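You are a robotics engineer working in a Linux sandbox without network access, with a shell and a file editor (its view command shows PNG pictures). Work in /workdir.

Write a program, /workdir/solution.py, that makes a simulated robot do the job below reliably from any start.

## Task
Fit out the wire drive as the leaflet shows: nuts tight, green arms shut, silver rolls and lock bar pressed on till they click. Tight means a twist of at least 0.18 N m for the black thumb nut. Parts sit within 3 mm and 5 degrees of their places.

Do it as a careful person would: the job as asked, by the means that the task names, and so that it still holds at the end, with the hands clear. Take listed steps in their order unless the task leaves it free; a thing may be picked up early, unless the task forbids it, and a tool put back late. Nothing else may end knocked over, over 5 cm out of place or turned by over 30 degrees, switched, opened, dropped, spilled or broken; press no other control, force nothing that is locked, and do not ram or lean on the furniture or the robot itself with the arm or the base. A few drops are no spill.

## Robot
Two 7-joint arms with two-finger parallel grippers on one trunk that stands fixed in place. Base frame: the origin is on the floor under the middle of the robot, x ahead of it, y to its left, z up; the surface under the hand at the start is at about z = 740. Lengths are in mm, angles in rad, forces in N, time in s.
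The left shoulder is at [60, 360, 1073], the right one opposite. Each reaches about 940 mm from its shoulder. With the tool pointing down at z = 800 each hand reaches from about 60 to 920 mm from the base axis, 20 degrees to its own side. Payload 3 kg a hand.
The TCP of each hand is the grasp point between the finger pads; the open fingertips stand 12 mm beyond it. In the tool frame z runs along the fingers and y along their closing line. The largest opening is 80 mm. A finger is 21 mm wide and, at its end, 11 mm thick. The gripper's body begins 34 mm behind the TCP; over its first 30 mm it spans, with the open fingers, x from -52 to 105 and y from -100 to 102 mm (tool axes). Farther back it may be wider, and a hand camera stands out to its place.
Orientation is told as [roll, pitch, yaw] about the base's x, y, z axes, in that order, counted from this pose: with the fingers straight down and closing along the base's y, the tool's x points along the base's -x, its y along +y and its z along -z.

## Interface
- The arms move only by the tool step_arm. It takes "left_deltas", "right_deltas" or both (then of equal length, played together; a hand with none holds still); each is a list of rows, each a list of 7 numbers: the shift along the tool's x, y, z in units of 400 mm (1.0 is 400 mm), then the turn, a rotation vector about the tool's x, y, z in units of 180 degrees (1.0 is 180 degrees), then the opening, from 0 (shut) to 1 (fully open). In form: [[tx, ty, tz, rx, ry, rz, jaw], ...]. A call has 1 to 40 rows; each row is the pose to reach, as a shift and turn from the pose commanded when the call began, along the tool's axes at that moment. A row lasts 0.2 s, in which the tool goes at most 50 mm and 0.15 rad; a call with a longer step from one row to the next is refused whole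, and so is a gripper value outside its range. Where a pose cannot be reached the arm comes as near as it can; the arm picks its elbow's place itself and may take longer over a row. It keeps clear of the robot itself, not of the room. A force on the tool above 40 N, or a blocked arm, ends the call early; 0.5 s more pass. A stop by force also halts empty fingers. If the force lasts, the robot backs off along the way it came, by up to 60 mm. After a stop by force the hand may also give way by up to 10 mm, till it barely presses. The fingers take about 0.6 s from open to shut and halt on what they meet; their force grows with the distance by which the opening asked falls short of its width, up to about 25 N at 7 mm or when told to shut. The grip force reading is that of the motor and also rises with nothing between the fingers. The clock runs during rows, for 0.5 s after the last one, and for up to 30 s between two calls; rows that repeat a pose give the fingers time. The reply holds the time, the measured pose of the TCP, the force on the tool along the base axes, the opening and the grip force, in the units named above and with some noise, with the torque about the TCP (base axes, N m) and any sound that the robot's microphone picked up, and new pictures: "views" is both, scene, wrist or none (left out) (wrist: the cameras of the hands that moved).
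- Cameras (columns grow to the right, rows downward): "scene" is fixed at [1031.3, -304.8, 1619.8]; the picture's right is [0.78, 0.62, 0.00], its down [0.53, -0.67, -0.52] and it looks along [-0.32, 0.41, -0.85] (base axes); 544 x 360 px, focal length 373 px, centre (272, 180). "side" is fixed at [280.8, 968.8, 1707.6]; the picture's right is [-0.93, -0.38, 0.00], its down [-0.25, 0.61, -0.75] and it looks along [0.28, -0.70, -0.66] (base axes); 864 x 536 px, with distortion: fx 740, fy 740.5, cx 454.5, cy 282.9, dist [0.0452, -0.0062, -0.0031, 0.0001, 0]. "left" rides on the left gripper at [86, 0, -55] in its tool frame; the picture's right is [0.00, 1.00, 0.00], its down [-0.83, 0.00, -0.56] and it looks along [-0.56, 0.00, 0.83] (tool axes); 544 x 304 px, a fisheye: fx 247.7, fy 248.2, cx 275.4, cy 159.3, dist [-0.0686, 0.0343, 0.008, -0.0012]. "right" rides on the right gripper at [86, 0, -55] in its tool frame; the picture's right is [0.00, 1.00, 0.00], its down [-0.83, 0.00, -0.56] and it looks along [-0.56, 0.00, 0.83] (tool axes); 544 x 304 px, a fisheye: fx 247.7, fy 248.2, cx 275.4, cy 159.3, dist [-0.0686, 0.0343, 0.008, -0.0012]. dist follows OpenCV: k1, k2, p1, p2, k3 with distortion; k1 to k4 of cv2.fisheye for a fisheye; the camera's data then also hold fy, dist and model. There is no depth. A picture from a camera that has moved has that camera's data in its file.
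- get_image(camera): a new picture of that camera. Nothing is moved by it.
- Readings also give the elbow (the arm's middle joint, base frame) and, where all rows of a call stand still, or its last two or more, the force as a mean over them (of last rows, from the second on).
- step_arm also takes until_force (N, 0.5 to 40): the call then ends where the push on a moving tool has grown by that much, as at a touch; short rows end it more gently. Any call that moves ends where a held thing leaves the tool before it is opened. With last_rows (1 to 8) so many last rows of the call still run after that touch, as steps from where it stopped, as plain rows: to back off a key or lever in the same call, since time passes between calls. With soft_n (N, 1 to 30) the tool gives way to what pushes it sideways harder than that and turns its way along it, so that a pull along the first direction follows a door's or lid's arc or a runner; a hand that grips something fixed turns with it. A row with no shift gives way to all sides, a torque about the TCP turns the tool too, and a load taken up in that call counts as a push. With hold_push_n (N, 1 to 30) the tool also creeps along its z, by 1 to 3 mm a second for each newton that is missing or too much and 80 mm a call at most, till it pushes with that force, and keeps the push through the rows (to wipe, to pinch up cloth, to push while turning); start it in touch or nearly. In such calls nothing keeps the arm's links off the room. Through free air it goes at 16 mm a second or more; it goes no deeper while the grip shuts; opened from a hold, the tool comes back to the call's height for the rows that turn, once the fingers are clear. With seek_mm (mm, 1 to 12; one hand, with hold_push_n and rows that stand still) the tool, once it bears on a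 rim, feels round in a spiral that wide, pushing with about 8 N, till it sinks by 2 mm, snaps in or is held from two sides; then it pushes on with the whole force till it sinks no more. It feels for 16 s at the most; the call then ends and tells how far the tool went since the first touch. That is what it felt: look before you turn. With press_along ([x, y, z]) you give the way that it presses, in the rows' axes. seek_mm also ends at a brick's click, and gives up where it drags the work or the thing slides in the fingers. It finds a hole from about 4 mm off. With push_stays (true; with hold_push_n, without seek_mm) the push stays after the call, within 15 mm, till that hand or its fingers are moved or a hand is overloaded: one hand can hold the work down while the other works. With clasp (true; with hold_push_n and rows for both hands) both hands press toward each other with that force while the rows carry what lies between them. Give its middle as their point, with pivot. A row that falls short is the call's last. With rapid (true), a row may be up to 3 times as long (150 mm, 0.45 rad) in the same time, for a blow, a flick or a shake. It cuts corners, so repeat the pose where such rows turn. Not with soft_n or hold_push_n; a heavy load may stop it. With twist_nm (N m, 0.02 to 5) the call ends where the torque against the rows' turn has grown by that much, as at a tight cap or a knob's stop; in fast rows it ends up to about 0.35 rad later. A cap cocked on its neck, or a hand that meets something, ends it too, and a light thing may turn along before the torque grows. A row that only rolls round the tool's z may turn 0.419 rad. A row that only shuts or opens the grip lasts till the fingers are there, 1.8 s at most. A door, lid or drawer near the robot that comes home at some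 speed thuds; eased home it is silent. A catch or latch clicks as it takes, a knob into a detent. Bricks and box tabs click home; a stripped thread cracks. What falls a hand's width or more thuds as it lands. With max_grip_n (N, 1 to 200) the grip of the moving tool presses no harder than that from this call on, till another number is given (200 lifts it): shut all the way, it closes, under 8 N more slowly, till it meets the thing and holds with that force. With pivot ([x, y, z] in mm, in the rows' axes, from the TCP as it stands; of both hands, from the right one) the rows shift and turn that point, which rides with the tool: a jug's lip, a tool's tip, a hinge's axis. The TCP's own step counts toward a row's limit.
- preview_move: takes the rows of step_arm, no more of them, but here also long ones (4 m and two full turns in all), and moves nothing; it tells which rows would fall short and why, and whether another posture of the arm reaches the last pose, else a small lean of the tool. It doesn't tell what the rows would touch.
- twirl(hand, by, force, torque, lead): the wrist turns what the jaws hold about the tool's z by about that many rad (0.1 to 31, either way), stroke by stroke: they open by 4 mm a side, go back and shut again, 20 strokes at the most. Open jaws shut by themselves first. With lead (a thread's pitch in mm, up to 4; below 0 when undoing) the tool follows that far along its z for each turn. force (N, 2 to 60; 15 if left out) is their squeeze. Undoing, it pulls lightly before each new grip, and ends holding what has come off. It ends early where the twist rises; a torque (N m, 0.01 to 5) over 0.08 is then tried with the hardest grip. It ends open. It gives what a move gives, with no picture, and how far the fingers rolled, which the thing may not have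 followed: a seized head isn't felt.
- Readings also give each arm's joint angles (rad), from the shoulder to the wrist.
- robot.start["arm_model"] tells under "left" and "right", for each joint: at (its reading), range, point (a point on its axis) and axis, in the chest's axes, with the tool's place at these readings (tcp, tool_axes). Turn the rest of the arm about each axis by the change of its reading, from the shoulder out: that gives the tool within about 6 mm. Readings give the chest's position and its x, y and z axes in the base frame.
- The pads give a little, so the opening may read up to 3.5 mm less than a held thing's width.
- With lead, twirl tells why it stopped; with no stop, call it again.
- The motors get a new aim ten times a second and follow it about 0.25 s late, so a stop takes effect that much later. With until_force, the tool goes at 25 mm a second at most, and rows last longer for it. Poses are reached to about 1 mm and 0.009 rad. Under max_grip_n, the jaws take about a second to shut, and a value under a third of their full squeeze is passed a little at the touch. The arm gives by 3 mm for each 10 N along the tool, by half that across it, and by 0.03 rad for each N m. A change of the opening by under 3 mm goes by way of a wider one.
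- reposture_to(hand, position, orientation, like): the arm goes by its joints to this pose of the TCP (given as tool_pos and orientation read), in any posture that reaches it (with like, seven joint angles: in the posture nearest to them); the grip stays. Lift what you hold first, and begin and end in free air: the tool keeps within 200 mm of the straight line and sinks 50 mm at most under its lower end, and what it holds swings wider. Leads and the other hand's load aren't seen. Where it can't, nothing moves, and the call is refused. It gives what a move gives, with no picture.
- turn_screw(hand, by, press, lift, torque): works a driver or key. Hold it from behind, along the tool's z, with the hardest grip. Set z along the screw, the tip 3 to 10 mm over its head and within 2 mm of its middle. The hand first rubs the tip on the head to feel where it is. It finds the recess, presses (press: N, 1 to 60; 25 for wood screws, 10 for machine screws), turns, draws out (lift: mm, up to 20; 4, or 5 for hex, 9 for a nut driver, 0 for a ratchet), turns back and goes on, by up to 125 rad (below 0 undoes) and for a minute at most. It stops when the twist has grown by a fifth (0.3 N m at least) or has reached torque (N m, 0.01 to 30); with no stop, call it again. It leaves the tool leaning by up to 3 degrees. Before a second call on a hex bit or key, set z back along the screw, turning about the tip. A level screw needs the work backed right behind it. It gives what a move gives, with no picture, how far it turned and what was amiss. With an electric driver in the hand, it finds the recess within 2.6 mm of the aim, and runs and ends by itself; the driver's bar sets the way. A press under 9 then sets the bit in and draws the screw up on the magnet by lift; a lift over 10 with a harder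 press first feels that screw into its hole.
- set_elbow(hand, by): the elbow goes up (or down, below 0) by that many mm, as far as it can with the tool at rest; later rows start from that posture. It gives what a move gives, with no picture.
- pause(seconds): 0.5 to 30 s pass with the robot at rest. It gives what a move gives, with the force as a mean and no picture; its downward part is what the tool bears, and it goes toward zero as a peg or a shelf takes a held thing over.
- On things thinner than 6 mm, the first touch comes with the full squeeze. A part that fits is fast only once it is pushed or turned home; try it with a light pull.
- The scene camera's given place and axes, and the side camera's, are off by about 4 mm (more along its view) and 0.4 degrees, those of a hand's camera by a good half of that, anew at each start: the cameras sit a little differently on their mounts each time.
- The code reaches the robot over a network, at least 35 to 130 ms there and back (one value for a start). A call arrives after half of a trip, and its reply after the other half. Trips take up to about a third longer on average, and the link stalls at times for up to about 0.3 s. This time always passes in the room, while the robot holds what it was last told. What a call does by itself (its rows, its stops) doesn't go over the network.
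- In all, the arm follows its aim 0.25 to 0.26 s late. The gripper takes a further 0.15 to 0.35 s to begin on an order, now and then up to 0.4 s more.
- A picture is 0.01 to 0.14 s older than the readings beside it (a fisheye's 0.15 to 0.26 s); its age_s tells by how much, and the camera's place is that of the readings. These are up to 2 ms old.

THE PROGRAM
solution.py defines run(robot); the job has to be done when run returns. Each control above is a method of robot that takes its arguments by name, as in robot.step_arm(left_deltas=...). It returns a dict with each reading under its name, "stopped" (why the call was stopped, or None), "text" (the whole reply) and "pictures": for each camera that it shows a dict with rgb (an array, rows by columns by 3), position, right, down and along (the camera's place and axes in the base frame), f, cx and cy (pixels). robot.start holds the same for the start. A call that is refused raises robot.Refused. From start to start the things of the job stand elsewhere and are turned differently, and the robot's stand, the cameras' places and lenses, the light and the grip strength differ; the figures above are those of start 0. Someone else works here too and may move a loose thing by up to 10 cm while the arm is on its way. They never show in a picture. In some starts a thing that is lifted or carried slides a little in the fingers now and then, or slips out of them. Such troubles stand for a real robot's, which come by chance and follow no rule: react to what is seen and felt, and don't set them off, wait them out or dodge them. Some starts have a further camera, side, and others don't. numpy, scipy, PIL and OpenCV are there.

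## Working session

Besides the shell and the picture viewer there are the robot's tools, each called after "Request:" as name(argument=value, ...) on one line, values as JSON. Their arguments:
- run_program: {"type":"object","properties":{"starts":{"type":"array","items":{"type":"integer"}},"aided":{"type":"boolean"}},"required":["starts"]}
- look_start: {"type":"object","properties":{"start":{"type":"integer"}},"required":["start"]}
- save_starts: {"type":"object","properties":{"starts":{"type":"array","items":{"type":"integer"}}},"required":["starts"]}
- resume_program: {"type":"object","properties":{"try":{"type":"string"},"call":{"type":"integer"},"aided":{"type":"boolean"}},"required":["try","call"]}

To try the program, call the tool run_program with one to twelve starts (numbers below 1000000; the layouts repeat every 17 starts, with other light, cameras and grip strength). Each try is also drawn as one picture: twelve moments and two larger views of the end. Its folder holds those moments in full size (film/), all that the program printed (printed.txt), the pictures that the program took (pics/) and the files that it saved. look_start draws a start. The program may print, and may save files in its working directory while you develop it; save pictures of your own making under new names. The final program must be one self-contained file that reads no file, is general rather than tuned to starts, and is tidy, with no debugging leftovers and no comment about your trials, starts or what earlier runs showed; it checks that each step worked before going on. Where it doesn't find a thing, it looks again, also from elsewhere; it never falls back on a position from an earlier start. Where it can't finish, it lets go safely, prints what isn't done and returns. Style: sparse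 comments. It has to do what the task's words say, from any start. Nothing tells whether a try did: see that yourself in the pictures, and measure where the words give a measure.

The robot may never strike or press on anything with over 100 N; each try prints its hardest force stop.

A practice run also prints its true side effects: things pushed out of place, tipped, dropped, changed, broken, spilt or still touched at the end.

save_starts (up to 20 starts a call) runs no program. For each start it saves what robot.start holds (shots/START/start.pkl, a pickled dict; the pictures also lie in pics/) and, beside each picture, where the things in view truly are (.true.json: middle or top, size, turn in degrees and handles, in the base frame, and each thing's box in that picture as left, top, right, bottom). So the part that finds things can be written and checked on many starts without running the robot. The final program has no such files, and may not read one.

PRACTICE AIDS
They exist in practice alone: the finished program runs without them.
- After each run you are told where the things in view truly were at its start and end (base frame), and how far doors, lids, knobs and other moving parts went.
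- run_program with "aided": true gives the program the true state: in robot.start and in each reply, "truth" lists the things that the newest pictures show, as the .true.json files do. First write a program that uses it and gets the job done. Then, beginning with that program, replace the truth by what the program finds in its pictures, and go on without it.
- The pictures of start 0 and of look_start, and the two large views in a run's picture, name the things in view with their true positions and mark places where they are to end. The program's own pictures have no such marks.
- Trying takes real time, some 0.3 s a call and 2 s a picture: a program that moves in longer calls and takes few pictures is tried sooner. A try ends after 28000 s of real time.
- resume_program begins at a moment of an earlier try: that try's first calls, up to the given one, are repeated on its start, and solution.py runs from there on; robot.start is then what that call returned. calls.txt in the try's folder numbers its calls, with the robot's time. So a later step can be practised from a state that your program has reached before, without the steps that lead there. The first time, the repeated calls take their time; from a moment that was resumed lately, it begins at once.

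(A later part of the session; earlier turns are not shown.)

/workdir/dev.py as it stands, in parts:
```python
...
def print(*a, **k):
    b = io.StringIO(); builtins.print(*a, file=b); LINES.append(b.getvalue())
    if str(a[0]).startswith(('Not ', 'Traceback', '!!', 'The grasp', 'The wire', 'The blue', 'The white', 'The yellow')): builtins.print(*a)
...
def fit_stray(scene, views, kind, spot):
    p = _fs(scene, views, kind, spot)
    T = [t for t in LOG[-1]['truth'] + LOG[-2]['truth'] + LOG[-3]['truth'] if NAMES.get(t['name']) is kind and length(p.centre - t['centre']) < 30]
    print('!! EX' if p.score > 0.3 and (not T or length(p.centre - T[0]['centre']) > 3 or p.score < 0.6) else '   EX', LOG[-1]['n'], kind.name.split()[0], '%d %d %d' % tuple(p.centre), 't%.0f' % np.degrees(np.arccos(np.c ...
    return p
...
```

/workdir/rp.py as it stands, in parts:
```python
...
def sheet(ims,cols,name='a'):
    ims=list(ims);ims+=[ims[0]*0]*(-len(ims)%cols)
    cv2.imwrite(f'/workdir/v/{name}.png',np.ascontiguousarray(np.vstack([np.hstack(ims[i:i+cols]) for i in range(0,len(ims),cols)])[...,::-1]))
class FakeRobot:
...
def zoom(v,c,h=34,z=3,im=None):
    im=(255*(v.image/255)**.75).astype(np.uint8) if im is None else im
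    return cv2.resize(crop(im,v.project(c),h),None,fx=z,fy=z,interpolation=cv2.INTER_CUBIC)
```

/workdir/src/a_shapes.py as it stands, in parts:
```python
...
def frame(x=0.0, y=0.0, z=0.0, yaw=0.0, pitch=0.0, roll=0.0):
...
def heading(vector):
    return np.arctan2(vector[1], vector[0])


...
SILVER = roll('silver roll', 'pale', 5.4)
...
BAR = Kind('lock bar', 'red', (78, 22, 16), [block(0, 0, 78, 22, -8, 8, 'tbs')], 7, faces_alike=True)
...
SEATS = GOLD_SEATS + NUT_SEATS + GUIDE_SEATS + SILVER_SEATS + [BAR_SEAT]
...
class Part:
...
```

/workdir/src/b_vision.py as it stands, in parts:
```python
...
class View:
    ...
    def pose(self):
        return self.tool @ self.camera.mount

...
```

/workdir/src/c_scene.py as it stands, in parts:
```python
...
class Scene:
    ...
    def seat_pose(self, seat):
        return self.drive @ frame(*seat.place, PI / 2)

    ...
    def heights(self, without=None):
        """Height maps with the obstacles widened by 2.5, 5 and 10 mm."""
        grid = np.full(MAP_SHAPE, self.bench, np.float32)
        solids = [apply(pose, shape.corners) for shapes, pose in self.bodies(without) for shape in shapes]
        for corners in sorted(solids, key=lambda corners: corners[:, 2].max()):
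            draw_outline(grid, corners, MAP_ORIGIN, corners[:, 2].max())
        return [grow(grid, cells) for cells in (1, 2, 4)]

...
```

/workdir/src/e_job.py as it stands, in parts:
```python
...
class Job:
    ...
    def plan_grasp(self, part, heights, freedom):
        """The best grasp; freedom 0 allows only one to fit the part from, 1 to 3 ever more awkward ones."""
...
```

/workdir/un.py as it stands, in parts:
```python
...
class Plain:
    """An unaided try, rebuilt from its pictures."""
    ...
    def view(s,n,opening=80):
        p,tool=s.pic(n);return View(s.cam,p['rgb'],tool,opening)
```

```bash
cd /workdir && cat un.py t51.py t38.py && ls runs/050_start521 && ls runs/050_start521/pics | wc -l && tail -n 170 runs/050_start521/calls.txt | cut -c1-150 | head -40
```

```text
from rp import *
from PIL import Image
class Plain:
    """An unaided try, rebuilt from its pictures."""
    def __init__(s,r,hand='left'):
        s.dir=rundir(r);st=FakeRobot().start
        roll,pitch,yaw=st[hand+'_orientation']
        s.nominal=Camera(st['pictures'][hand],frame(*st[hand+'_tool_pos'],yaw,pitch,roll)@TOOL_DOWN).mount
        s.files={int(f.split('/')[-1][:3]):f for f in glob.glob(f'{s.dir}/pics/*_{hand}.png')}
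        s.ns=sorted(s.files);s.hand=hand
        pic,tool=s.pic(s.ns[1]);s.cam=Camera(pic,tool)
        sc=s.scene=Scene(740.);vs=[s.view(n) for n in s.ns[1:7]]
        sc.spot_drive(vs[0]);sc.fit_drive(vs[:1],(6,4,2),place=True);sc.note(vs[0])
        print('drive',sc.fit_drive(vs,(8,5,3,2,2),place=True,mount=True),sc.drive[:3,3])
        sc.loose,sc.paper_edge=[],sc.paper_edge[:0]
        for n in s.ns[1:9]: sc.note(s.view(n))
    def pic(s,n):
        f=s.files[n];p=json.load(open(f[:-3]+'json'));p['rgb']=np.array(Image.open(f).convert('RGB'))
        pose=frame(*p['position']);pose[:3,:3]=Rotation.from_matrix(np.array([p['right'],p['down'],p['along']]).T).as_matrix()
        return p,pose@inverse(s.nominal)
    def view(s,n,opening=80):
        p,tool=s.pic(n);return View(s.cam,p['rgb'],tool,opening)
from un import *
P=Plain('049_start506');sc=P.scene
Q=Plain.__new__(Plain);st=FakeRobot().start;roll,pitch,yaw=st['right_orientation']
Q.nominal=Camera(st['pictures']['right'],frame(*st['right_tool_pos'],yaw,pitch,roll)@TOOL_DOWN).mount
Q.files={int(f.split('/')[-1][:3]):f for f in glob.glob(f'{P.dir}/pics/*_right.png')};Q.ns=sorted(Q.files)
Q.cam=Camera(*Q.pic(Q.ns[1]));print(sc.fit_drive([Q.view(Q.ns[1])],(10,6,3,2),mount=True),Q.ns[:6])
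job=Job(FakeRobot(13));job.scene=sc
def rep(n):
    st,foot=sc.leaflet[0];print(n,'leaflet',apply(foot,st[0].corners)[1:3,:2].round().tolist(),[(p.kind.name,p.centre[:2].round(1).tolist(),round(float(p.score),2),round(np.degrees(heading(p.pose[:3,0])))) for p in sc.loose if p.centre[0]>820])
for n in Q.ns[2:4]: sc.note(Q.view(n));rep(n)
for n,op in ((24,55),(38,55),(51,43),(80,43),(104,26),(115,26)): sc.note(P.view(n,op));rep(n)
for s in SEATS[:6]: sc.fitted[s]=Part(s.kind,sc.seat_pose(s))
sc.loose=[p for p in sc.loose if p.kind in (YELLOW,SILVER,BAR)]
def plan():
    for y in sc.loose:
        if y.kind is YELLOW: g=job.grasp_for(y);print('   grasp',g and (g.hand.name,g.stance,g.cost,g.opening))
plan()
for n in (126,128,137,140): sc.note(P.view(n,19));rep(n);plan()
import glob,json,sys,numpy as np
for run in sys.argv[1:]:
    out=[]
    for f in sorted(glob.glob(f'runs/{run}/pics/*.json')):
        n=f.split('/')[-1]
        if 'left' in n or 'right' in n:
            p=json.load(open(f));R=np.array([p['right'],p['down'],p['along']]).T
            M=np.array([[0,1,0],[-.83,0,-.558],[-.558,0,.83]]).T
            T=R@M.T;tcp=np.array(p['position'])-T@[86,0,-55]
            out.append('%s %d,%d,%d'%(n[:5].replace('_',''),*tcp)+('' if T[2,2]<-.98 else '/'))
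    print(run,' | '.join(out[12:]))
calls.txt
film
film.png
pics
printed.txt
solution.py
488
213 1107.7 s step_arm
214 1110.6 s step_arm
215 1113.5 s step_arm
216 1119.1 s step_arm
217 1122.7 s step_arm
218 1132.5 s step_arm
219 1134.6 s step_arm
220 1137.5 s step_arm
221 1140.4 s step_arm
222 1143.5 s step_arm
223 1149.1 s step_arm
224 1152.7 s step_arm
225 1164.4 s step_arm
226 1168.0 s step_arm
227 1170.5 s step_arm
228 1174.2 s step_arm
229 1175.0 s step_arm
230 1178.7 s step_arm
231 1181.2 s step_arm
232 1185.2 s step_arm
233 1186.1 s step_arm
234 1190.7 s step_arm
235 1193.5 s step_arm
236 1196.4 s step_arm
237 1199.3 s step_arm
238 1204.9 s step_arm
239 1208.5 s step_arm
240 1220.8 s step_arm
241 1224.2 s step_arm
242 1226.5 s step_arm
243 1227.6 s step_arm
244 1230.7 s step_arm
245 1234.5 s step_arm
246 1238.3 s step_arm
247 1240.8 s step_arm
248 1245.3 s step_arm
249 1247.7 s step_arm
250 1252.0 s step_arm
251 1256.2 s step_arm
252 1258.6 s step_arm
```

```bash
cd /workdir && OMP_NUM_THREADS=1 python t38.py 050_start521 && cat rp.py
```

```text
050_start521 021r 759,-149,940 | 024l 595,220,819 | 029l 594,219,754 | 030l 694,86,842 | 037l 695,83,838 | 038l 644,375,819 | 042l 646,373,752 | 044l 695,11,835 | 053l 695,11,837 | 054l 675,263,825 | 058l 673,264,759 | 059l 694,92,851 | 063l 675,264,900 | 064l 685,200,809 | 066l 681,199,811 | 067l 679,200,813 | 068l 682,198,811 | 069l 681,199,810 | 070l 680,199,809 | 073l 682,200,810 | 075l 684,196,817 | 077l 683,195,816 | 078l 683,196,816 | 079l 683,197,815 | 082l 683,196,815 | 086l 683,196,760 | 088l 696,84,852 | 106l 695,87,858 | 107l 835,197,824 | 111l 838,197,760 | 112l 694,11,853 | 131l 695,13,860 | 132l 723,355,834 | 135l 723,354,768 | 136l 715,127,830 | 140l 723,354,898 | 141l 696,180,818 | 142l 697,181,819 | 143l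 696,180,820 | 144l 696,180,820 | 146l 697,182,819 | 147l 695,186,820 | 149l 694,185,819 | 150l 694,185,818 | 151l 693,186,820 | 153l 694,186,820 | 162l 695,208,770/ | 172l 640,240,815/ | 173l 639,219,815 | 175l 640,219,814 | 176l 639,218,814 | 177l 639,219,814 | 179l 639,219,815 | 183l 637,217,768 | 186l 716,126,830 | 191l 714,125,847 | 192l 767,298,832 | 195l 768,298,766 | 196l 715,-30,857 | 199l 768,300,900 | 200l 740,41,854 | 201l 739,38,854 | 202l 738,38,854 | 203l 738,39,854 | 206l 739,39,855 | 207l 743,0,861 | 208l 743,0,861 | 209l 741,1,860 | 210l 740,0,860 | 212l 742,0,860 | 213l 768,300,899 | 215l 755,218,898 | 216l 755,217,899 | 217l 742,135,898 | 218l 684,146,855 | 219l 684,145,854 | 220l 684,145,854 | 221l 683,146,855 | 223l 684,145,854 | 224l 801,150,853 | 225l 800,148,854 | 226l 801,148,855 | 227l 801,149,855 | 230l 801,149,854 | 231l 742,135,899 | 232l 730,52,899 | 233l 674,106,873 | 234l 673,104,873 | 235l 674,104,873 | 236l 673,105,872 | 238l 675,104,872 | 239l 745,71,855 | 241l 745,71,855 | 242l 744,70,854 | 243l 744,71,854 | 245l 744,72,855 | 246l 774,72,854 | 247l 775,71,854 | 248l 774,70,854 | 249l 774,71,854 | 251l 774,72,855 | 252l 728,52,899 | 254l 731,138,889 | 255l 730,137,888 | 256l 731,138,889 | 257l 729,138,888 | 259l 731,139,889 | 260l 716,-29,900 | 261l 668,61,854 | 262l 669,61,853 | 263l 667,61,854 | 264l 667,61,854 | 266l 667,62,854 | 267l 716,-30,899 | 269l 631,299,940 | 270l 770,298,940 | 273r 630,-150,941 | 274r 759,-150,939 | 277l 680,-39,855 | 278l 680,-38,857 | 279l 679,-39,855 | 280l 679,-38,855 | 282l 680,-37,855 | 284r 760,-322,939 | 285r 631,-323,939 | 287r 630,-320,940 | 289l 530,78,940 | 290l 632,469,940 | 291l 771,469,938 | 292l 642,308,929 | 293l 779,309,929 | 295r 640,-208,931 | 296r 780,-211,930 | 298l 780,107,910 | 299l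 783,156,854 | 300l 782,155,854 | 301l 782,156,854 | 302l 781,156,854 | 304l 781,156,854 | 305l 780,110,908 | 308l 630,48,918 | 310l 535,102,814 | 311l 535,101,814 | 312l 535,102,814 | 313l 535,102,814 | 315l 534,103,814 | 316l 537,11,815 | 317l 537,9,814 | 318l 537,10,814 | 319l 535,11,814 | 320l 629,298,918 | 323l 534,293,814 | 324l 534,292,815 | 325l 533,292,814 | 326l 533,292,814 | 328l 534,294,814 | 329l 800,145,854 | 330l 800,146,854 | 331l 800,146,855 | 332l 799,147,854 | 334l 800,147,854 | 335l 633,299,939 | 337l 770,299,938 | 339r 630,-150,941 | 340r 761,-149,941 | 341r 761,-320,941 | 342r 630,-321,942 | 344l 530,78,940 | 345l 630,471,939 | 346l 771,469,939 | 347l 640,309,929 | 348l 780,308,930 | 350r 639,-210,929 | 351r 780,-208,930 | 353l 780,107,909 | 354l 781,109,909 | 357l 630,49,918 | 358l 631,300,918 | 360l 632,299,938 | 361l 749,50,855 | 362l 751,50,854 | 363l 750,50,854 | 364l 749,51,854 | 366l 750,51,853 | 367l 771,298,939 | 369r 629,-150,940 | 371l 753,96,854 | 372l 753,96,854 | 373l 753,95,854 | 374l 751,96,854 | 376l 753,97,854 | 379r 760,-149,940 | 381l 681,-39,854 | 382l 681,-38,854 | 383l 680,-37,854 | 384l 680,-36,854 | 386l 680,-37,853 | 388r 759,-319,940 | 389r 630,-321,939 | 391l 531,80,939 | 392l 632,469,940 | 393l 772,469,938 | 394l 640,309,929 | 395l 807,165,853 | 397l 805,166,853 | 398l 806,166,854 | 399l 804,165,853 | 401l 806,166,855 | 403l 780,309,929 | 405r 639,-208,930 | 406r 780,-210,928 | 408l 780,109,909 | 409l 698,160,855 | 410l 698,160,854 | 411l 697,160,854 | 412l 698,161,854 | 414l 697,161,854 | 415l 781,111,909 | 416l 731,74,854 | 417l 729,74,854 | 419l 730,76,855 | 420l 729,75,854 | 422l 730,76,854 | 423l 743,135,860 | 424l 743,133,860 | 425l 741,134,859 | 426l 742,135,860 | 428l 743,136,860 | 430l 630,50,920 | 431l 628,298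,919
import sys,pickle,json,glob,time
exec(''.join(open(f).read() for f in sorted(glob.glob('/workdir/src/*.py'))))
np.set_printoptions(precision=2,suppress=True,linewidth=200)
NAMES={'gold drive roll':GOLD,'black thumb nut':NUT,'blue wire guide':BLUE,'yellow wire guide':YELLOW,'white wire guide':WHITE,'silver pressure roll':SILVER,'red lock bar':BAR}
KN={k.name:k for k in KINDS}
SEATN={s.label:s for s in GOLD_SEATS+NUT_SEATS+GUIDE_SEATS+SILVER_SEATS+[BAR_SEAT]}
def rundir(r): return r if isinstance(r,str) and '/' in r else glob.glob(f'/workdir/runs/{r}')[0] if isinstance(r,str) else glob.glob(f'/workdir/runs/*_start{r}')[-1]
def rundirs(*p): return sorted(d for q in p for d in glob.glob(f'/workdir/runs/{q}_*') if glob.glob(d+'/log*.pkl'))
def load_log(d):
    L=[e for f in sorted(glob.glob(d+'/log*.pkl')) for e in pickle.load(open(f,'rb'))]
    for e in L:
        if e['pic']['rgb'].ndim<3: e['pic']['rgb']=cv2.imdecode(e['pic']['rgb'],1)
    return L
class Run:
    def __init__(s,r):
        s.dir=rundir(r);s.log=load_log(s.dir);s.by={e['n']:e for e in s.log};s.cam={}
        for e in s.log:
            if e['hand'] not in s.cam: s.cam[e['hand']]=Camera(e['pic'],e['tool'])
            if e['tint'] is not None: s.cam[e['hand']].bench_tint=e['tint']
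            s.cam[e['hand']].mount=e['mount']
    def view(s,n):
        e=s.by[n];return View(s.cam[e['hand']],e['pic']['rgb'],e['tool'],e['opening'])
    def scene(s,n):
        e=s.by[n];sc=Scene(740);sc.drive=s.log[-1]['drive'];sc.bench=sc.drive[2,3]-40;sc.arm_angles=dict(e['arms'])
        for l in [l for l in e['fitted'] if l in SEATN]: sc.fitted[SEATN[l]]=Part(SEATN[l].kind,sc.seat_pose(SEATN[l]))
        return sc
def masks_img(view):
    m=view.colours();im=np.zeros(view.image.shape,np.uint8)
    for k,c in dict(bench=(90,130,170),red=(255,0,0),blue=(0,0,255),green=(0,200,0),dark=(110,40,110),pale=(255,255,255),gold=(255,160,0),yellow=(255,255,0)).items(): im[m[k]]=c
    return im
def overlay(view,bodies,z=3,gamma=.75,others=()):
    im=cv2.resize((255*(view.image/255)**gamma).astype(np.uint8),None,fx=z,fy=z,interpolation=cv2.INTER_CUBIC)
    for shapes,pose in bodies:
        for sh in shapes:
            if not sh.edges: continue
            P=apply(pose,sh.edge_points(apply(inverse(pose),view.eye),1.5)[:,:3])
            if not len(P): continue
            for u in (view.project(P[~hidden(P,view.eye,list(bodies)+list(others))])+.5)*z-.5: cv2.circle(im,tuple(int(a*16) for a in u),10,(255,0,255),-1,cv2.LINE_AA,4)
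    return im
def crop(im,uv,h,z=1):
    u,v=(np.array(uv)*z).astype(int);h=h*z;im=cv2.copyMakeBorder(im,2*h,2*h,2*h,2*h,0);u=np.clip(u,-h,im.shape[1]-3*h);v=np.clip(v,-h,im.shape[0]-3*h)
    return im[v+h:v+3*h,u+h:u+3*h].copy()
def label(im,t): cv2.putText(im,str(t),(2,13),0,.45,(0,255,0),1);return im
def sheet(ims,cols,name='a'):
    ims=list(ims);ims+=[ims[0]*0]*(-len(ims)%cols)
    cv2.imwrite(f'/workdir/v/{name}.png',np.ascontiguousarray(np.vstack([np.hstack(ims[i:i+cols]) for i in range(0,len(ims),cols)])[...,::-1]))
class FakeRobot:
    def __init__(s,start=0): s.start=pickle.load(open(f'/workdir/shots/{start}/start.pkl','rb'))
def truth_parts(R):
    T={}
    for e in R.log:
        for t in e['truth']:
            if t['name'] in NAMES: T[tuple(np.round(t['centre']))]=t
    return [Part(NAMES[t['name']],frame(*t['centre'],np.radians(t['yaw']))) for t in T.values()]
def job_from(R,upto=14):
    job=Job(FakeRobot());sc=job.scene=R.scene(R.log[0]['n']);fp=sc.find_parts;sc.find_parts=lambda *a:[]
    for e in R.log:
        if e['n']<upto: sc.note(R.view(e['n']))
    sc.find_parts=fp;sc.loose=truth_parts(R);return job
def map_img(job,part=None,stances=(),z=3):
    sc=job.scene;h=sc.heights()[0]-sc.bench
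    im=cv2.applyColorMap(np.clip(h*2.5,0,255).astype(np.uint8),cv2.COLORMAP_VIRIDIS)[...,::-1].copy();im[sc.free&(h<1)]=(90,90,120)
    im=cv2.resize(im,None,fx=z,fy=z,interpolation=0)
    for st,op in stances:
        for P,c in ((finger_points(op),(255,0,0)),(BODY_POINTS,(255,255,255))):
            for q in ((apply(tool_frame(st),P)[:,:2]-MAP_ORIGIN)/CELL+.5)*z: cv2.circle(im,(int(q[1]),int(q[0])),1,c,-1)
    return im[110*z:340*z,170*z:500*z][::-1,::-1].copy()
def drop_cases(*runs):
    out=[]
    for d in rundirs(*runs):
        R=Run(d);by={}
        for e in R.log:
            if e['ctx'].startswith('drop'): by.setdefault(e['ctx'],[]).append(e)
        for ctx,es in by.items():
            w=ctx.split();k=KN[' '.join(w[1:3])];c=np.array(w[3:],float)
            T=[t for e in es for t in e['truth'] if NAMES.get(t['name']) is k and length(c-t['centre'])<3]
            if T: out.append((R,k,c,T[0],[e['n'] for e in es]))
    return out
def zoom(v,c,h=34,z=3,im=None):
    im=(255*(v.image/255)**.75).astype(np.uint8) if im is None else im
    return cv2.resize(crop(im,v.project(c),h),None,fx=z,fy=z,interpolation=cv2.INTER_CUBIC)
```

```bash
cd /workdir && cat src/c_scene.py src/d_hand.py
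```

```text
# ---------------------------------------------------------------- the bench and what is on it

CELL = 2.5
MAP_ORIGIN = np.array([250.0, -750.0])
MAP_SHAPE = (400, 640)
MAP_POINTS = np.indices(MAP_SHAPE).transpose(1, 2, 0) * CELL + MAP_ORIGIN


def map_level(z):
    return np.dstack([MAP_POINTS, np.full(MAP_SHAPE, float(z))])


def map_value(grid, points):
    cells = np.round((points[..., :2] - MAP_ORIGIN) / CELL).astype(int)
    return grid[np.clip(cells[..., 0], 0, MAP_SHAPE[0] - 1), np.clip(cells[..., 1], 0, MAP_SHAPE[1] - 1)]


def draw_outline(grid, points, origin, value=1, cell=CELL):
    cells = np.round((points[:, 1::-1] - origin[::-1]) / cell * 16).astype(np.int32)
    cv2.fillConvexPoly(grid, cv2.convexHull(cells), float(value), shift=4)


def resting_poses(kind):
    """The ways in which a part can lie, each with its lowest point at z = 0."""
    yaws = [0.0] if kind.round else np.arange(0, PI, PI / 12)
    return [frame(0, 0, kind.size[2] / 2, yaw) for yaw in yaws]


def match_outline(view, votes, known, kind, rests, pixels):
    """Slides a part, as seen from straight above, over a blob; returns the best match.

    Walls take on the bench's colour, so the top face counts most.
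    """
    top = apply(rests[0], kind.corners)[:, 2].max()
    spots = view.on_level(pixels, top)[:, :2]
    middle = spots.mean(0)
    slant = (view.eye[:2] - middle) / (view.eye[2] - top)
    half = int(max(kind.size) * 0.55 + max(kind.size) * min(length(slant), 2.5) + 8)
    low, high = spots.min(0) - half, spots.max(0) + half + 1
    points = np.dstack(np.meshgrid(*map(np.arange, low, high), top, indexing='ij'))
    votes, known = view.sample(votes * known, points), view.sample(known.astype(np.float32), points)
    best = Part(kind, rests[0], 0)
    for rest in rests:
        corners = apply(rest, kind.corners)
        depth = top - corners[:, 2:]
        flat = corners[:, :2] + (view.eye[:2] - middle - corners[:, :2]) * depth / (view.eye[2] - top + depth)
        face, whole = np.zeros((2, 2 * half + 1, 2 * half + 1), np.uint8)
        draw_outline(face, flat[depth[:, 0] < 5], np.full(2, -half), cell=1)
        draw_outline(whole, flat, np.full(2, -half), cell=1)
        inside, ring = face + 0.15 * (whole - face), grow(whole, 4) - grow(whole, 1)
        hits, seen, spill, seen_ring = (
            cv2.matchTemplate(image, np.float32(stencil / stencil.sum()), cv2.TM_CCORR)
            for stencil in (inside, ring) for image in (votes, known))
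        score = hits / np.maximum(seen, 0.5) - 1.5 * spill / (seen_ring + 0.1) - 0.2 * (1 - seen)
        cell = np.unravel_index(score.argmax(), score.shape)
        if score[cell] > best.score:
            best = Part(kind, frame(*(low + half + cell)) @ rest, float(score[cell]))
    return best


def refine_on_bench(view, part, others):
    pose, share = align_part([view], part.kind, part.pose, (3, 3, 0, 0, 0, 0.3), others, (4, 2.5, 2))
    return Part(part.kind, pose, (part.score + share) / 2)


def best_apart(parts):
    """Of parts that claim the same place, or are one seen twice, keeps the best match; best first."""
    kept = []
    for part in sorted(parts, key=lambda part: -part.score - part.tumbled):
        if not any(part.overlaps(other) or part.kind is other.kind and length(part.centre - other.centre) < 22
                   for other in kept):
            kept.append(part)
    return kept


class Scene:
    def __init__(self, bench):
        self.bench = bench
        self.drive = None
        self.arm_angles = {1: ARM_OPEN, -1: ARM_OPEN}
        self.leaflet = []
        self.loose = []
        self.fitted = {}
        self.free = np.zeros(MAP_SHAPE, bool)
        self.paper_edge = np.zeros((0, 2))

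    def seat_pose(self, seat):
        return self.drive @ frame(*seat.place, PI / 2)

    def drive_bodies(self, drive=None, angles=None):
        drive = self.drive if drive is None else drive
        angles = angles or self.arm_angles
        return [(DRIVE, drive)] + [(ARMS[side], drive @ arm_frame(side, angles[side])) for side in ARMS]

    def parts(self):
        return self.loose + list(self.fitted.values())

    def bodies(self, without=None):
        return self.drive_bodies() + self.leaflet + [part.body for part in self.parts() if part is not without]

    def intrusion(self, points):
        """How deep each point lies in the bench or anything known."""
        depths = [shape.depths(apply(inverse(pose), points))
                  for shapes, pose in self.bodies() for shape in shapes if shape.solid]
        return np.max([self.bench - points[:, 2], *depths], 0)

    def extent(self):
        """A map of the bench's whole top."""
        labels, _ = ndimage.label(ndimage.binary_opening(self.free, iterations=2))
        sizes = np.bincount(labels.ravel())
        grid = np.zeros(MAP_SHAPE, np.uint8)
        draw_outline(grid, MAP_POINTS[self.free & (labels > 0) & (sizes[labels] > 0.2 * sizes[1:].max())], MAP_ORIGIN)
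        return grid > 0

    def open_arms(self):
        return [side for side, angle in self.arm_angles.items() if abs(angle) > 0.025]

    def drive_clear(self):
        return all(part.centre[2] < self.drive[2, 3] for part in self.loose)

    def missing(self, kind):
        return (sum(seat.kind is kind and seat not in self.fitted for seat in SEATS)
                - sum(part.kind is kind for part in self.loose))

    def heights(self, without=None):
        """Height maps with the obstacles widened by 2.5, 5 and 10 mm."""
        grid = np.full(MAP_SHAPE, self.bench, np.float32)
        solids = [apply(pose, shape.corners) for shapes, pose in self.bodies(without) for shape in shapes]
        for corners in sorted(solids, key=lambda corners: corners[:, 2].max()):
            draw_outline(grid, corners, MAP_ORIGIN, corners[:, 2].max())
        return [grow(grid, cells) for cells in (1, 2, 4)]

    def spot_drive(self, view):
        """Finds the two open green arms in a view from above."""
        z = self.bench + PLATE_HEIGHT
        green = view.sample(view.colours()['green'], map_level(z + 5)).astype(np.float32)
        best = 0.5
        for yaw in np.arange(-PI, PI, PI / 45):
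            stencil = np.zeros((101, 101), np.float32)
            for shapes, pose in self.drive_bodies(frame(yaw=yaw))[1:]:
                for shape in shapes:
                    draw_outline(stencil, apply(pose, shape.corners), np.full(2, -50 * CELL), 1)
            _, score, _, (col, row) = cv2.minMaxLoc(
                cv2.matchTemplate(green + np.float32(0.01), stencil, cv2.TM_CCORR_NORMED))
            if score > best:
                best, self.drive = score, frame(*MAP_POINTS[row + 50, col + 50], z, yaw)
        return self.drive is not None

    def fit_drive(self, views, reaches, place=False, mount=False):
        """Fits the arms' angles and, if asked, the drive's place and the camera's mount."""
        camera = views[0].camera
        drive, angles, old_mount = self.drive, self.arm_angles, camera.mount
        slack = np.r_[0.2, 0.2, np.array([20, 20, 10, 0.1])[:4 * place],
                      np.array([3, 3, 3, 0.006, 0.006, 0.006])[:6 * mount]]

        def model(x):
            self.arm_angles = {1: angles[1] + x[0], -1: angles[-1] + x[1]}
            if place:
                self.drive = drive @ frame(*x[2:6])
                self.bench = self.drive[2, 3] - PLATE_HEIGHT
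            if mount:
                camera.mount = old_mount @ nudge(x[-6:-3], x[-3:])
            return self.drive_bodies()

        return align(views, model, slack, reaches, [part.body for part in self.parts()])[1]

    def measure_arms(self, view):
        green = view.colours()['green']
        spine = np.vstack([np.linspace((0, 0), end, 12) for end in (ROLL_PIN, HANDLE)])

        def cover(side, angle):
            points = np.c_[spine * [1, side], np.full(len(spine), 5.9)]
            return view.sample(green, apply(self.drive @ arm_frame(side, angle), points)).sum()

        angles = np.arange(-0.1, 1.1, 0.02)
        for side in ARMS:
            counts = np.array([cover(side, angle) for angle in angles])
            self.arm_angles[side] = np.median(angles[counts >= counts.max() - 2])
        self.fit_drive([view], (8, 5, 3, 2))

    def note_leaflet(self, view, masks, off_drive):
        """Fits the leaflet's foot to the line along which paper meets the bench."""
        labels, count = ndimage.label(masks['pale'] & off_drive)
        depth = np.maximum(-(view.camera.rays @ view.pose[2, :3]), 0.2)
        areas = ndimage.sum(((view.eye[2] - self.bench) / view.camera.focal[0]) ** 2 / depth ** 3,
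                            labels, np.arange(count + 1))
        paper = (areas > 6000)[labels] & (labels > 0)
        rows, cols = np.nonzero(paper & (grow(masks['bench'], 1) > 0))
        points = view.on_level(np.c_[cols, rows], self.bench)[:, :2]
        near = length(points - self.drive[:2, 3]) < 500
        self.paper_edge = np.unique(np.vstack([self.paper_edge, np.round(points[near] / 3) * 3]), axis=0)
        best, foot = 25, None
        for yaw in np.arange(-0.8, 0.8, 0.01):
            back = self.paper_edge @ [np.cos(yaw), np.sin(yaw)]
            counts = np.convolve(np.bincount(np.clip(back / 2, 0, None).astype(int), minlength=3), [1, 1, 1], 'same')
            if counts.max() > best:
                best, foot = counts.max(), frame(yaw=yaw) @ frame(2 * counts.argmax() + 1, 0, self.bench)
        if foot is None:
            return
        local = apply(inverse(foot), np.c_[self.paper_edge, np.full(len(self.paper_edge), self.bench)])
        middle = np.median(local[np.abs(local[:, 0]) < 4, 1])
        spans = np.arange(0, 420, CELL)
        ends = []
        for side in (-1, 1):
            probe = apply(foot, np.c_[spans * 0 + 14, middle + side * spans, spans * 0])
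            bare = np.r_[map_value(self.free, probe), True].argmax()
            ends.append(middle + side * bare * CELL)
        if ends[1] - ends[0] < 100:
            return
        steps = [block(96 + 0.05 * z, np.mean(ends), 193 - 0.7 * z, ends[1] - ends[0], z, z + 12)
                 for z in range(0, 265, 12)]
        self.leaflet = [(steps, foot)]

    def note_free(self, view, bench):
        plain = cv2.erode(np.uint8(bench), np.ones((3, 3)))
        in_range = length(map_level(self.bench) - view.eye) < 3 * (view.eye[2] - self.bench)
        self.free |= (view.sample(plain, map_level(self.bench)) > 0) & in_range

    def note(self, view):
        """Updates the free bench, the leaflet and the loose parts from one view."""
        masks = view.colours()
        drive = self.drive_bodies() + [part.body for part in self.fitted.values()]
        off_drive = grow(view.cover(drive), 3) == 0
        self.note_free(view, masks['bench'] & off_drive)
        if view.eye[2] > self.bench + 180:
            self.note_leaflet(view, masks, off_drive)
        known = view.clear & off_drive & (grow(view.cover(self.leaflet), 2) == 0)
        found = self.find_parts(view, masks, known)
        kept = []
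        for old in self.loose:
            top = apply(old.pose, old.kind.filling)
            top = top[top[:, 2] > top[:, 2].max() - 1]
            if not (self.shows(view, old, known) and view.sample(masks['bench'], top).mean() > 0.6):
                kept.append(old)
        self.loose = []
        for part in best_apart(found + kept):
            if self.missing(part.kind) > 0 or part.score > 0.8 or part.tumbled:
                self.loose.append(part)
        return found

    def in_range(self, view, point, stretch=1.0):
        return length(point - view.eye) < stretch * min(430, 2.2 * (view.eye[2] - self.bench))

    def find_parts(self, view, masks, known):
        matches = []
        for kind in KINDS:
            mask = cv2.morphologyEx(np.uint8(masks[kind.colour] & known), cv2.MORPH_OPEN, np.ones((3, 3)))
            votes = ndimage.binary_fill_holes(mask)
            labels, count = ndimage.label(votes)
            for blob in (labels == k + 1 for k in range(count)):
                matches += self.match_blob(view, np.float32(votes), known, kind, blob, masks['bench'])
        refined = [refine_on_bench(view, part, self.drive_bodies()) for part in matches
                   if not any(other.score > part.score + 0.1 and other.overlaps(part) for other in matches)]
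        return [part for part in best_apart(refined) if part.score > 0.68 and self.shows(view, part, known)]

    def match_blob(self, view, votes, known, kind, blob, bench):
        """Matches for a blob of one colour, which may be made of up to three parts."""
        for _ in range(3):
            pixels = np.argwhere(blob)[:, ::-1]
            if len(pixels) < 25:
                return
            spot = view.on_level(pixels.mean(0), self.bench)
            area = len(pixels) * (length(spot - view.eye) / view.camera.focal[0]) ** 2
            if not (0.3 * kind.size[0] * kind.size[1] < area < 5000 and self.in_range(view, spot, 1.15)
                    and bench[(grow(blob, 4) > 0) & ~blob].mean() > 0.2):
                return
            rests = [frame(z=self.bench) @ rest for rest in resting_poses(kind)]
            part = match_outline(view, votes, known, kind, rests, pixels)
            if part.score < 0.55:
                return
            yield part
            blob = blob & (grow(view.cover([part.body]), 2) == 0)

    def shows(self, view, part, known):
        """Whether enough of the part is in the picture to tell what and where it is."""
        points = apply(part.pose, part.kind.corners * 1.15)
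        return (view.sample(view.camera.in_lens, points).all() and self.in_range(view, part.centre)
                and view.sample(known, apply(part.pose, part.kind.filling)).mean() > 0.85)


# ---------------------------------------------------------------- the arms

def finger_points(opening):
    tips = lattice((-10.5, -5, 0, 5, 10.5), (0, 4, 8, 12), (12,))
    edges = lattice((-10.5, 0, 10.5), (0, 6, 12), (6, 0, -8))
    flare = np.vstack([lattice((-10.5, -5, 0, 5, 10.5), (12 + out,), (-3 - out,)) for out in (4, 8, 13)])
    one = np.vstack([tips, edges, flare]) + [0, opening / 2, 0]
    return np.vstack([one, one * [1, -1, 1]])


def body_points():
    palm = lattice(range(-18, 19, 6), range(-84, 85, 6), (-22.5,))
    body = lattice((-28, -14, 0, 14, 28), range(-99, 100, 6), (-33,))
    mounts = lattice((*range(-50, -29, 7), *range(35, 106, 7)), range(-30, 31, 6), (-33,))
    mounts[:, 2] -= 0.7 * np.maximum(mounts[:, 0] - 75, 0)
    back = lattice((-52,), range(-96, 97, 12), (-50, -65, -85))
    wrist = lattice((-55, 55), range(-96, 97, 24), (-110, -160, -210))
    return np.vstack([palm, body, mounts, back, wrist])


BODY_POINTS = body_points()
HOUSING_POINTS = lattice((-45, -15, 15, 45), (-45, -15, 15, 45), (0, 45, 90, 130))


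class Hand:
    UPPER_ARM, FOREARM, WRIST_LENGTH, WRIST_OFFSET = 326.6, 392.8, 207, 88

    def __init__(self, robot, name):
        self.robot, self.name = robot, name
        self.side = 1 if name == 'left' else -1
        model = robot.start['arm_model'][name]
        self.shoulder = np.add(robot.start['chest position'], model['point'][0])
        self.joint_ranges = model['range']
        self.sounds = ''
        self.read(robot.start)
        self.aim = self.tool
        self.jaw = min(80.0, self.opening)
        self.camera = Camera(robot.start['pictures'][name], self.tool)
        self.load = self.lifted_at = None

    def read(self, reply):
        self.reply, self.stopped = reply, reply['stopped'] or ''
        roll, pitch, yaw = reply[self.name + '_orientation']
        self.tool = frame(*reply[self.name + '_tool_pos'], yaw, pitch, roll) @ TOOL_DOWN
        self.opening = max(0.0, reply[self.name + '_opening'])
        self.force = np.array(reply[self.name + '_wrist_force'])
        self.torque = np.array(reply[self.name + '_ft_torque'])
        self.last_joint = reply[self.name + '_joint angles'][6]
        self.sounds += ''.join(line for line in reply.get('text', '').splitlines() if line.startswith('heard'))

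    @property
    def stance(self):
        """The commanded pose, with the yaw counted on from the wrist's angle."""
        position = self.aim[:3, 3]
        yaw, pitch, roll = Rotation.from_matrix((self.aim @ TOOL_DOWN)[:3, :3]).as_euler('ZYX')
        rough = heading(position - self.shoulder) + self.side * self.last_joint
        return stance_at(*position, rough + wrap(yaw - rough), pitch, roll)

    def wrist(self, stance, forearm=None):
        """The wrist's centre as seen from the shoulder, and the way from there to the tool's axis."""
        along = tool_frame(stance)[:3, 2]
        flange = stance[:3] - self.WRIST_LENGTH * along - self.shoulder
        forearm = flange if forearm is None else forearm
        outward = forearm - along * (forearm @ along)
        outward /= np.copysign(length(outward), outward @ flange)
        return flange - self.WRIST_OFFSET * outward, outward

    def forearm_slope(self, wrist):
        span = length(wrist)
        cosine = (self.FOREARM ** 2 + span ** 2 - self.UPPER_ARM ** 2) / (2 * self.FOREARM * span)
        return np.arcsin(wrist[2] / span) - np.arccos(min(cosine, 1)) - 0.21

    def housing(self, stance):
        """Points of the wrist's housing, which stands out to one side; a straight wrist may swing it lower."""
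        along = tool_frame(stance)[:3, 2]
        wrist, _ = self.wrist(stance)
        for _ in range(3):
            forearm = frame(yaw=heading(wrist), pitch=-self.forearm_slope(wrist))[:3, 0]
            wrist, outward = self.wrist(stance, forearm)
        axes = [along, outward, self.side * np.cross(along, outward)]
        swing = 18 + 150 * max(0.7 - np.arccos(forearm @ along), 0) * length(along[:2])
        return self.shoulder + wrist + HOUSING_POINTS @ axes - [0, 0, swing]

    def reaches(self, stance, spare=2):
        """Checks the arm's length and the two wrist joints, with the elbow up."""
        across, _, along = tool_frame(stance)[:3, :3].T
        wrist, outward = self.wrist(stance)
        if not 220 < length(wrist) < self.UPPER_ARM + self.FOREARM - spare:
            return False
        bend = self.forearm_slope(wrist) - np.arctan2(along[2], along[:2] @ wrist[:2] / length(wrist[:2]))
        rough = stance[3] - heading(wrist)
        twist = rough + wrap(np.arctan2(np.cross(outward, across) @ along, -outward @ across) - rough)
        low, high = self.joint_ranges[6]
        return bend > self.joint_ranges[5][0] + 0.1 and low + 0.2 < self.side * twist < high - 0.25

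    def play(self, stances, **options):
        """Runs one row for each stance; tells whether all of them ran."""
        for first in range(0, len(stances), 24):
            goals = [tool_frame(stance) for stance in stances[first:first + 24]]
            steps = [inverse(self.aim) @ goal for goal in goals]
            rows = [np.r_[step[:3, 3] / 400, rotation_vector(step) / PI, self.jaw / 80].tolist()
                    for step in steps]
            extra = {key: value for key, value in options.items()
                     if key != 'views' or first + 24 >= len(stances)}
            self.read(self.robot.step_arm(**{self.name + '_deltas': rows}, **extra))
            error = inverse(goals[-1]) @ self.tool
            arrived = not self.stopped and length(error[:3, 3]) < 3 and length(rotation_vector(error)) < 0.03
            if arrived and 'hold_push_n' not in options:
                self.aim = goals[-1] @ nudge(0.2 * error[:3, 3], 0.2 * rotation_vector(error))
            else:
                self.aim = self.tool
            if self.load and self.opening < 6:
                kind, self.load = self.load.kind, None
                raise Dropped(kind, self.lifted_at, self.tool[:3, 3])
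            if not arrived:
                return False
        return True

    def move(self, *waypoints, step=40, **options):
        """Goes through the stances in straight lines, easing into each."""
        stances, here = [], self.stance
        for goal in map(np.asarray, waypoints):
            change = goal - here
            count = int(np.ceil(max(length(change[:3]) / step, length(change[3:]) / 0.12, 1e-6)))
            shares = np.arange(1, count + 1) / count
            if step > 10 and length(change[:3]) > 12:
                shares = np.r_[shares[:-1], 1 - 0.4 / count, 1 - 0.1 / count, 1]
            stances += [here + change * share for share in shares]
            here = goal
        if 'views' in options:
            stances.append(here)
        return self.play(stances, **options)

    def stay(self, rows, **options):
        return self.play([self.stance] * rows, **options)

    def set_jaw(self, opening, **options):
        self.jaw = float(np.clip(opening, 0, 80))
        self.stay(3, **options)

    def rise(self, height, step=4, **options):
        return self.move(raised(self.stance, height), step=step, **options)

    def press(self, force, rows=4, **options):
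        """Pushes along the fingers, then takes the strain off."""
        self.stay(rows, hold_push_n=force, **options)
        self.rise(np.clip(0.3 * self.force[2], 0.1, 5))
        self.aim = self.tool

    def view(self):
        """The picture of the last call, or else a new one."""
        if self.name not in self.reply.get('pictures', {}):
            self.stay(1, views='wrist')
        return View(self.camera, self.reply['pictures'][self.name]['rgb'], self.tool, self.opening)

    def clearance(self, heights, stance, opening=None, wide=True):
        """How far the hand is above all that lies under it: as it is now, or empty at this opening."""
        tool = tool_frame(stance)
        groups = [(apply(tool, finger_points(opening or max(self.jaw, self.opening))), 0),
                  (apply(tool, BODY_POINTS), 1), (self.housing(stance), 1)]
        if self.load and not opening:
            groups.append((apply(tool @ self.load.pose, self.load.kind.filling), 0))
        return min((points[:, 2] - map_value(heights[margin + wide], points)).min() for points, margin in groups)

    def drawn_in(self, stance, reach=740):
        out = stance[:2] - self.shoulder[:2]
        return np.r_[self.shoulder[:2] + out * min(1, reach / length(out)), stance[2:]]

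    def route(self, start, goal):
        """Corners of a way that stays in reach: leaning tools are drawn in before they turn."""
        if all(self.reaches(stance, 0) for stance in np.linspace(start, goal, 12)[1:-1]):
            return [start, goal]
        first, last = self.drawn_in(start), self.drawn_in(goal)
        upright = [stance_at(*corner[:3], self.side * min(self.side * corner[3], 2.1)) for corner in (first, last)]
        return [start, first, *upright, last, goal]

    def way_to(self, goal, heights):
        """Up, across above everything on the way, and down to the goal."""
        start = self.stance
        if length(goal[:2] - start[:2]) < 6 and length(goal[3:] - start[3:]) < 0.05:
            return [goal]
        corners = self.route(start, goal)
        level = -np.inf
        for here, there in zip(corners, corners[1:]):
            count = 2 + int(length(there[:2] - here[:2]) / 6 + length(there[3:] - here[3:]) / 0.06)
            for stance in np.linspace(here, there, count):
                level = max(level, stance[2] + 9 - self.clearance(heights, stance))
        lifted = [np.r_[corner[:2], max(corner[2], level), corner[3:]] for corner in corners]
        way = [start, *lifted, goal]
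        return [there for here, there in zip(way, way[1:]) if length(there - here) > 0.01]

    def lift_elbow(self):
        self.read(self.robot.set_elbow(hand=self.name, by=250))
        self.aim = self.tool

    def travel(self, goal, heights, **options):
        if abs(goal[4]) > 0.5:
            # The elbow drifts down by itself, and a leaning tool leaves no room for that.
            self.rise(10)
            self.lift_elbow()
            self.move(*self.way_to(raised(goal, 30), heights))
            self.lift_elbow()
        for _ in range(2):
            arrived = self.move(*self.way_to(goal, heights), **options)
            if arrived or self.stopped:
                break
        return arrived
```

```bash
cd /workdir && cat > t52.py <<'EOF'
from un import *
P=Plain('050_start521');sc=P.scene
for s in SEATS[:5]: sc.fitted[s]=Part(s.kind,sc.seat_pose(s))
sc.loose=[p for p in sc.loose if p.kind in (YELLOW,SILVER,BAR)]
truth=frame(732,70,797,np.radians(-87))
groups=[(200,201,202,203,206),(207,208,209,210,212),(239,241,242,243,245),(246,247,248,249,251),(361,362,363,364,366),(371,372,373,374,376),(416,417,419,420,422)]
ims=[]
for g in groups:
    vs=[P.view(n) for n in g]
    spot=vs[0].tool[:3,3].copy();spot[2]=790
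    p=fit_stray(sc,vs,WHITE,spot)
    print(g[0],spot,p.centre,p.score,p.pose[2,:3],np.degrees(heading(p.pose[:3,0])),p.upright)
    if g[0] in (239,416):
        for v in vs: ims.append(zoom(v,truth[:3,3],60,2))
sheet(ims,5)
job=Job(FakeRobot(521%17));job.scene=sc
part=Part(WHITE,truth,0.7,True);sc.loose.append(part)
H=sc.heights(without=part)
for f in range(4):
    t=time.time();g=job.plan_grasp(part,H,f);print(f,g and (g.hand.name,g.stance,g.cost,g.opening),time.time()-t)
EOF
OMP_NUM_THREADS=1 OPENBLAS_NUM_THREADS=1 python t52.py
```

```text
drive 0.8727983 [760.83  49.37 779.29]
200 [739.67  42.74 790.  ] [723.79  73.41 806.61] 0.22904958090478114 [-0.54 -0.22 -0.81] -20.690937970413003 False
207 [742.62   1.6  790.  ] [822.47  46.64 785.29] 0.2992446227246988 [-0. -1. -0.] -113.23430662509908 False
239 [744.97  72.68 790.  ] [730.15  79.08 813.26] 0.2718819823930336 [-0.77  0.33 -0.55] 58.10281422520091 False
246 [773.78  73.14 790.  ] [730.84  77.05 808.43] 0.28285918591165093 [0.42 0.7  0.57] 68.88297010999082 False
361 [749.46  51.53 790.  ] [724.71  72.63 802.46] 0.27552016960525577 [0.17 0.64 0.75] 86.50292838066531 False
371 [753.31  97.89 790.  ] [731.16  78.91 813.32] 0.2756610011515197 [-0.82 -0.12  0.56] 83.77308657348034 False
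416 [730.66  75.65 790.  ] [724.09  77.07 807.37] 0.14863824162182998 [-0.72  0.32  0.62] -26.657152595309558 False
0 None 0.0043179988861083984
1 ('right', array([732.  ,  70.  , 809.  ,   0.05,  -0.1 ,   0.  ]), np.float64(1.232429203673205), np.float64(38.00000000000003)) 0.3990340232849121
2 ('right', array([732.  ,  70.  , 806.  ,   0.05,  -0.1 ,   0.  ]), np.float64(2.231274980354732), np.float64(38.00000000000006)) 3.658050060272217
3 ('right', array([732.  ,  70.  , 806.  ,   0.05,  -0.1 ,   0.  ]), np.float64(2.231274980354732), np.float64(38.00000000000006)) 17.653668880462646
```

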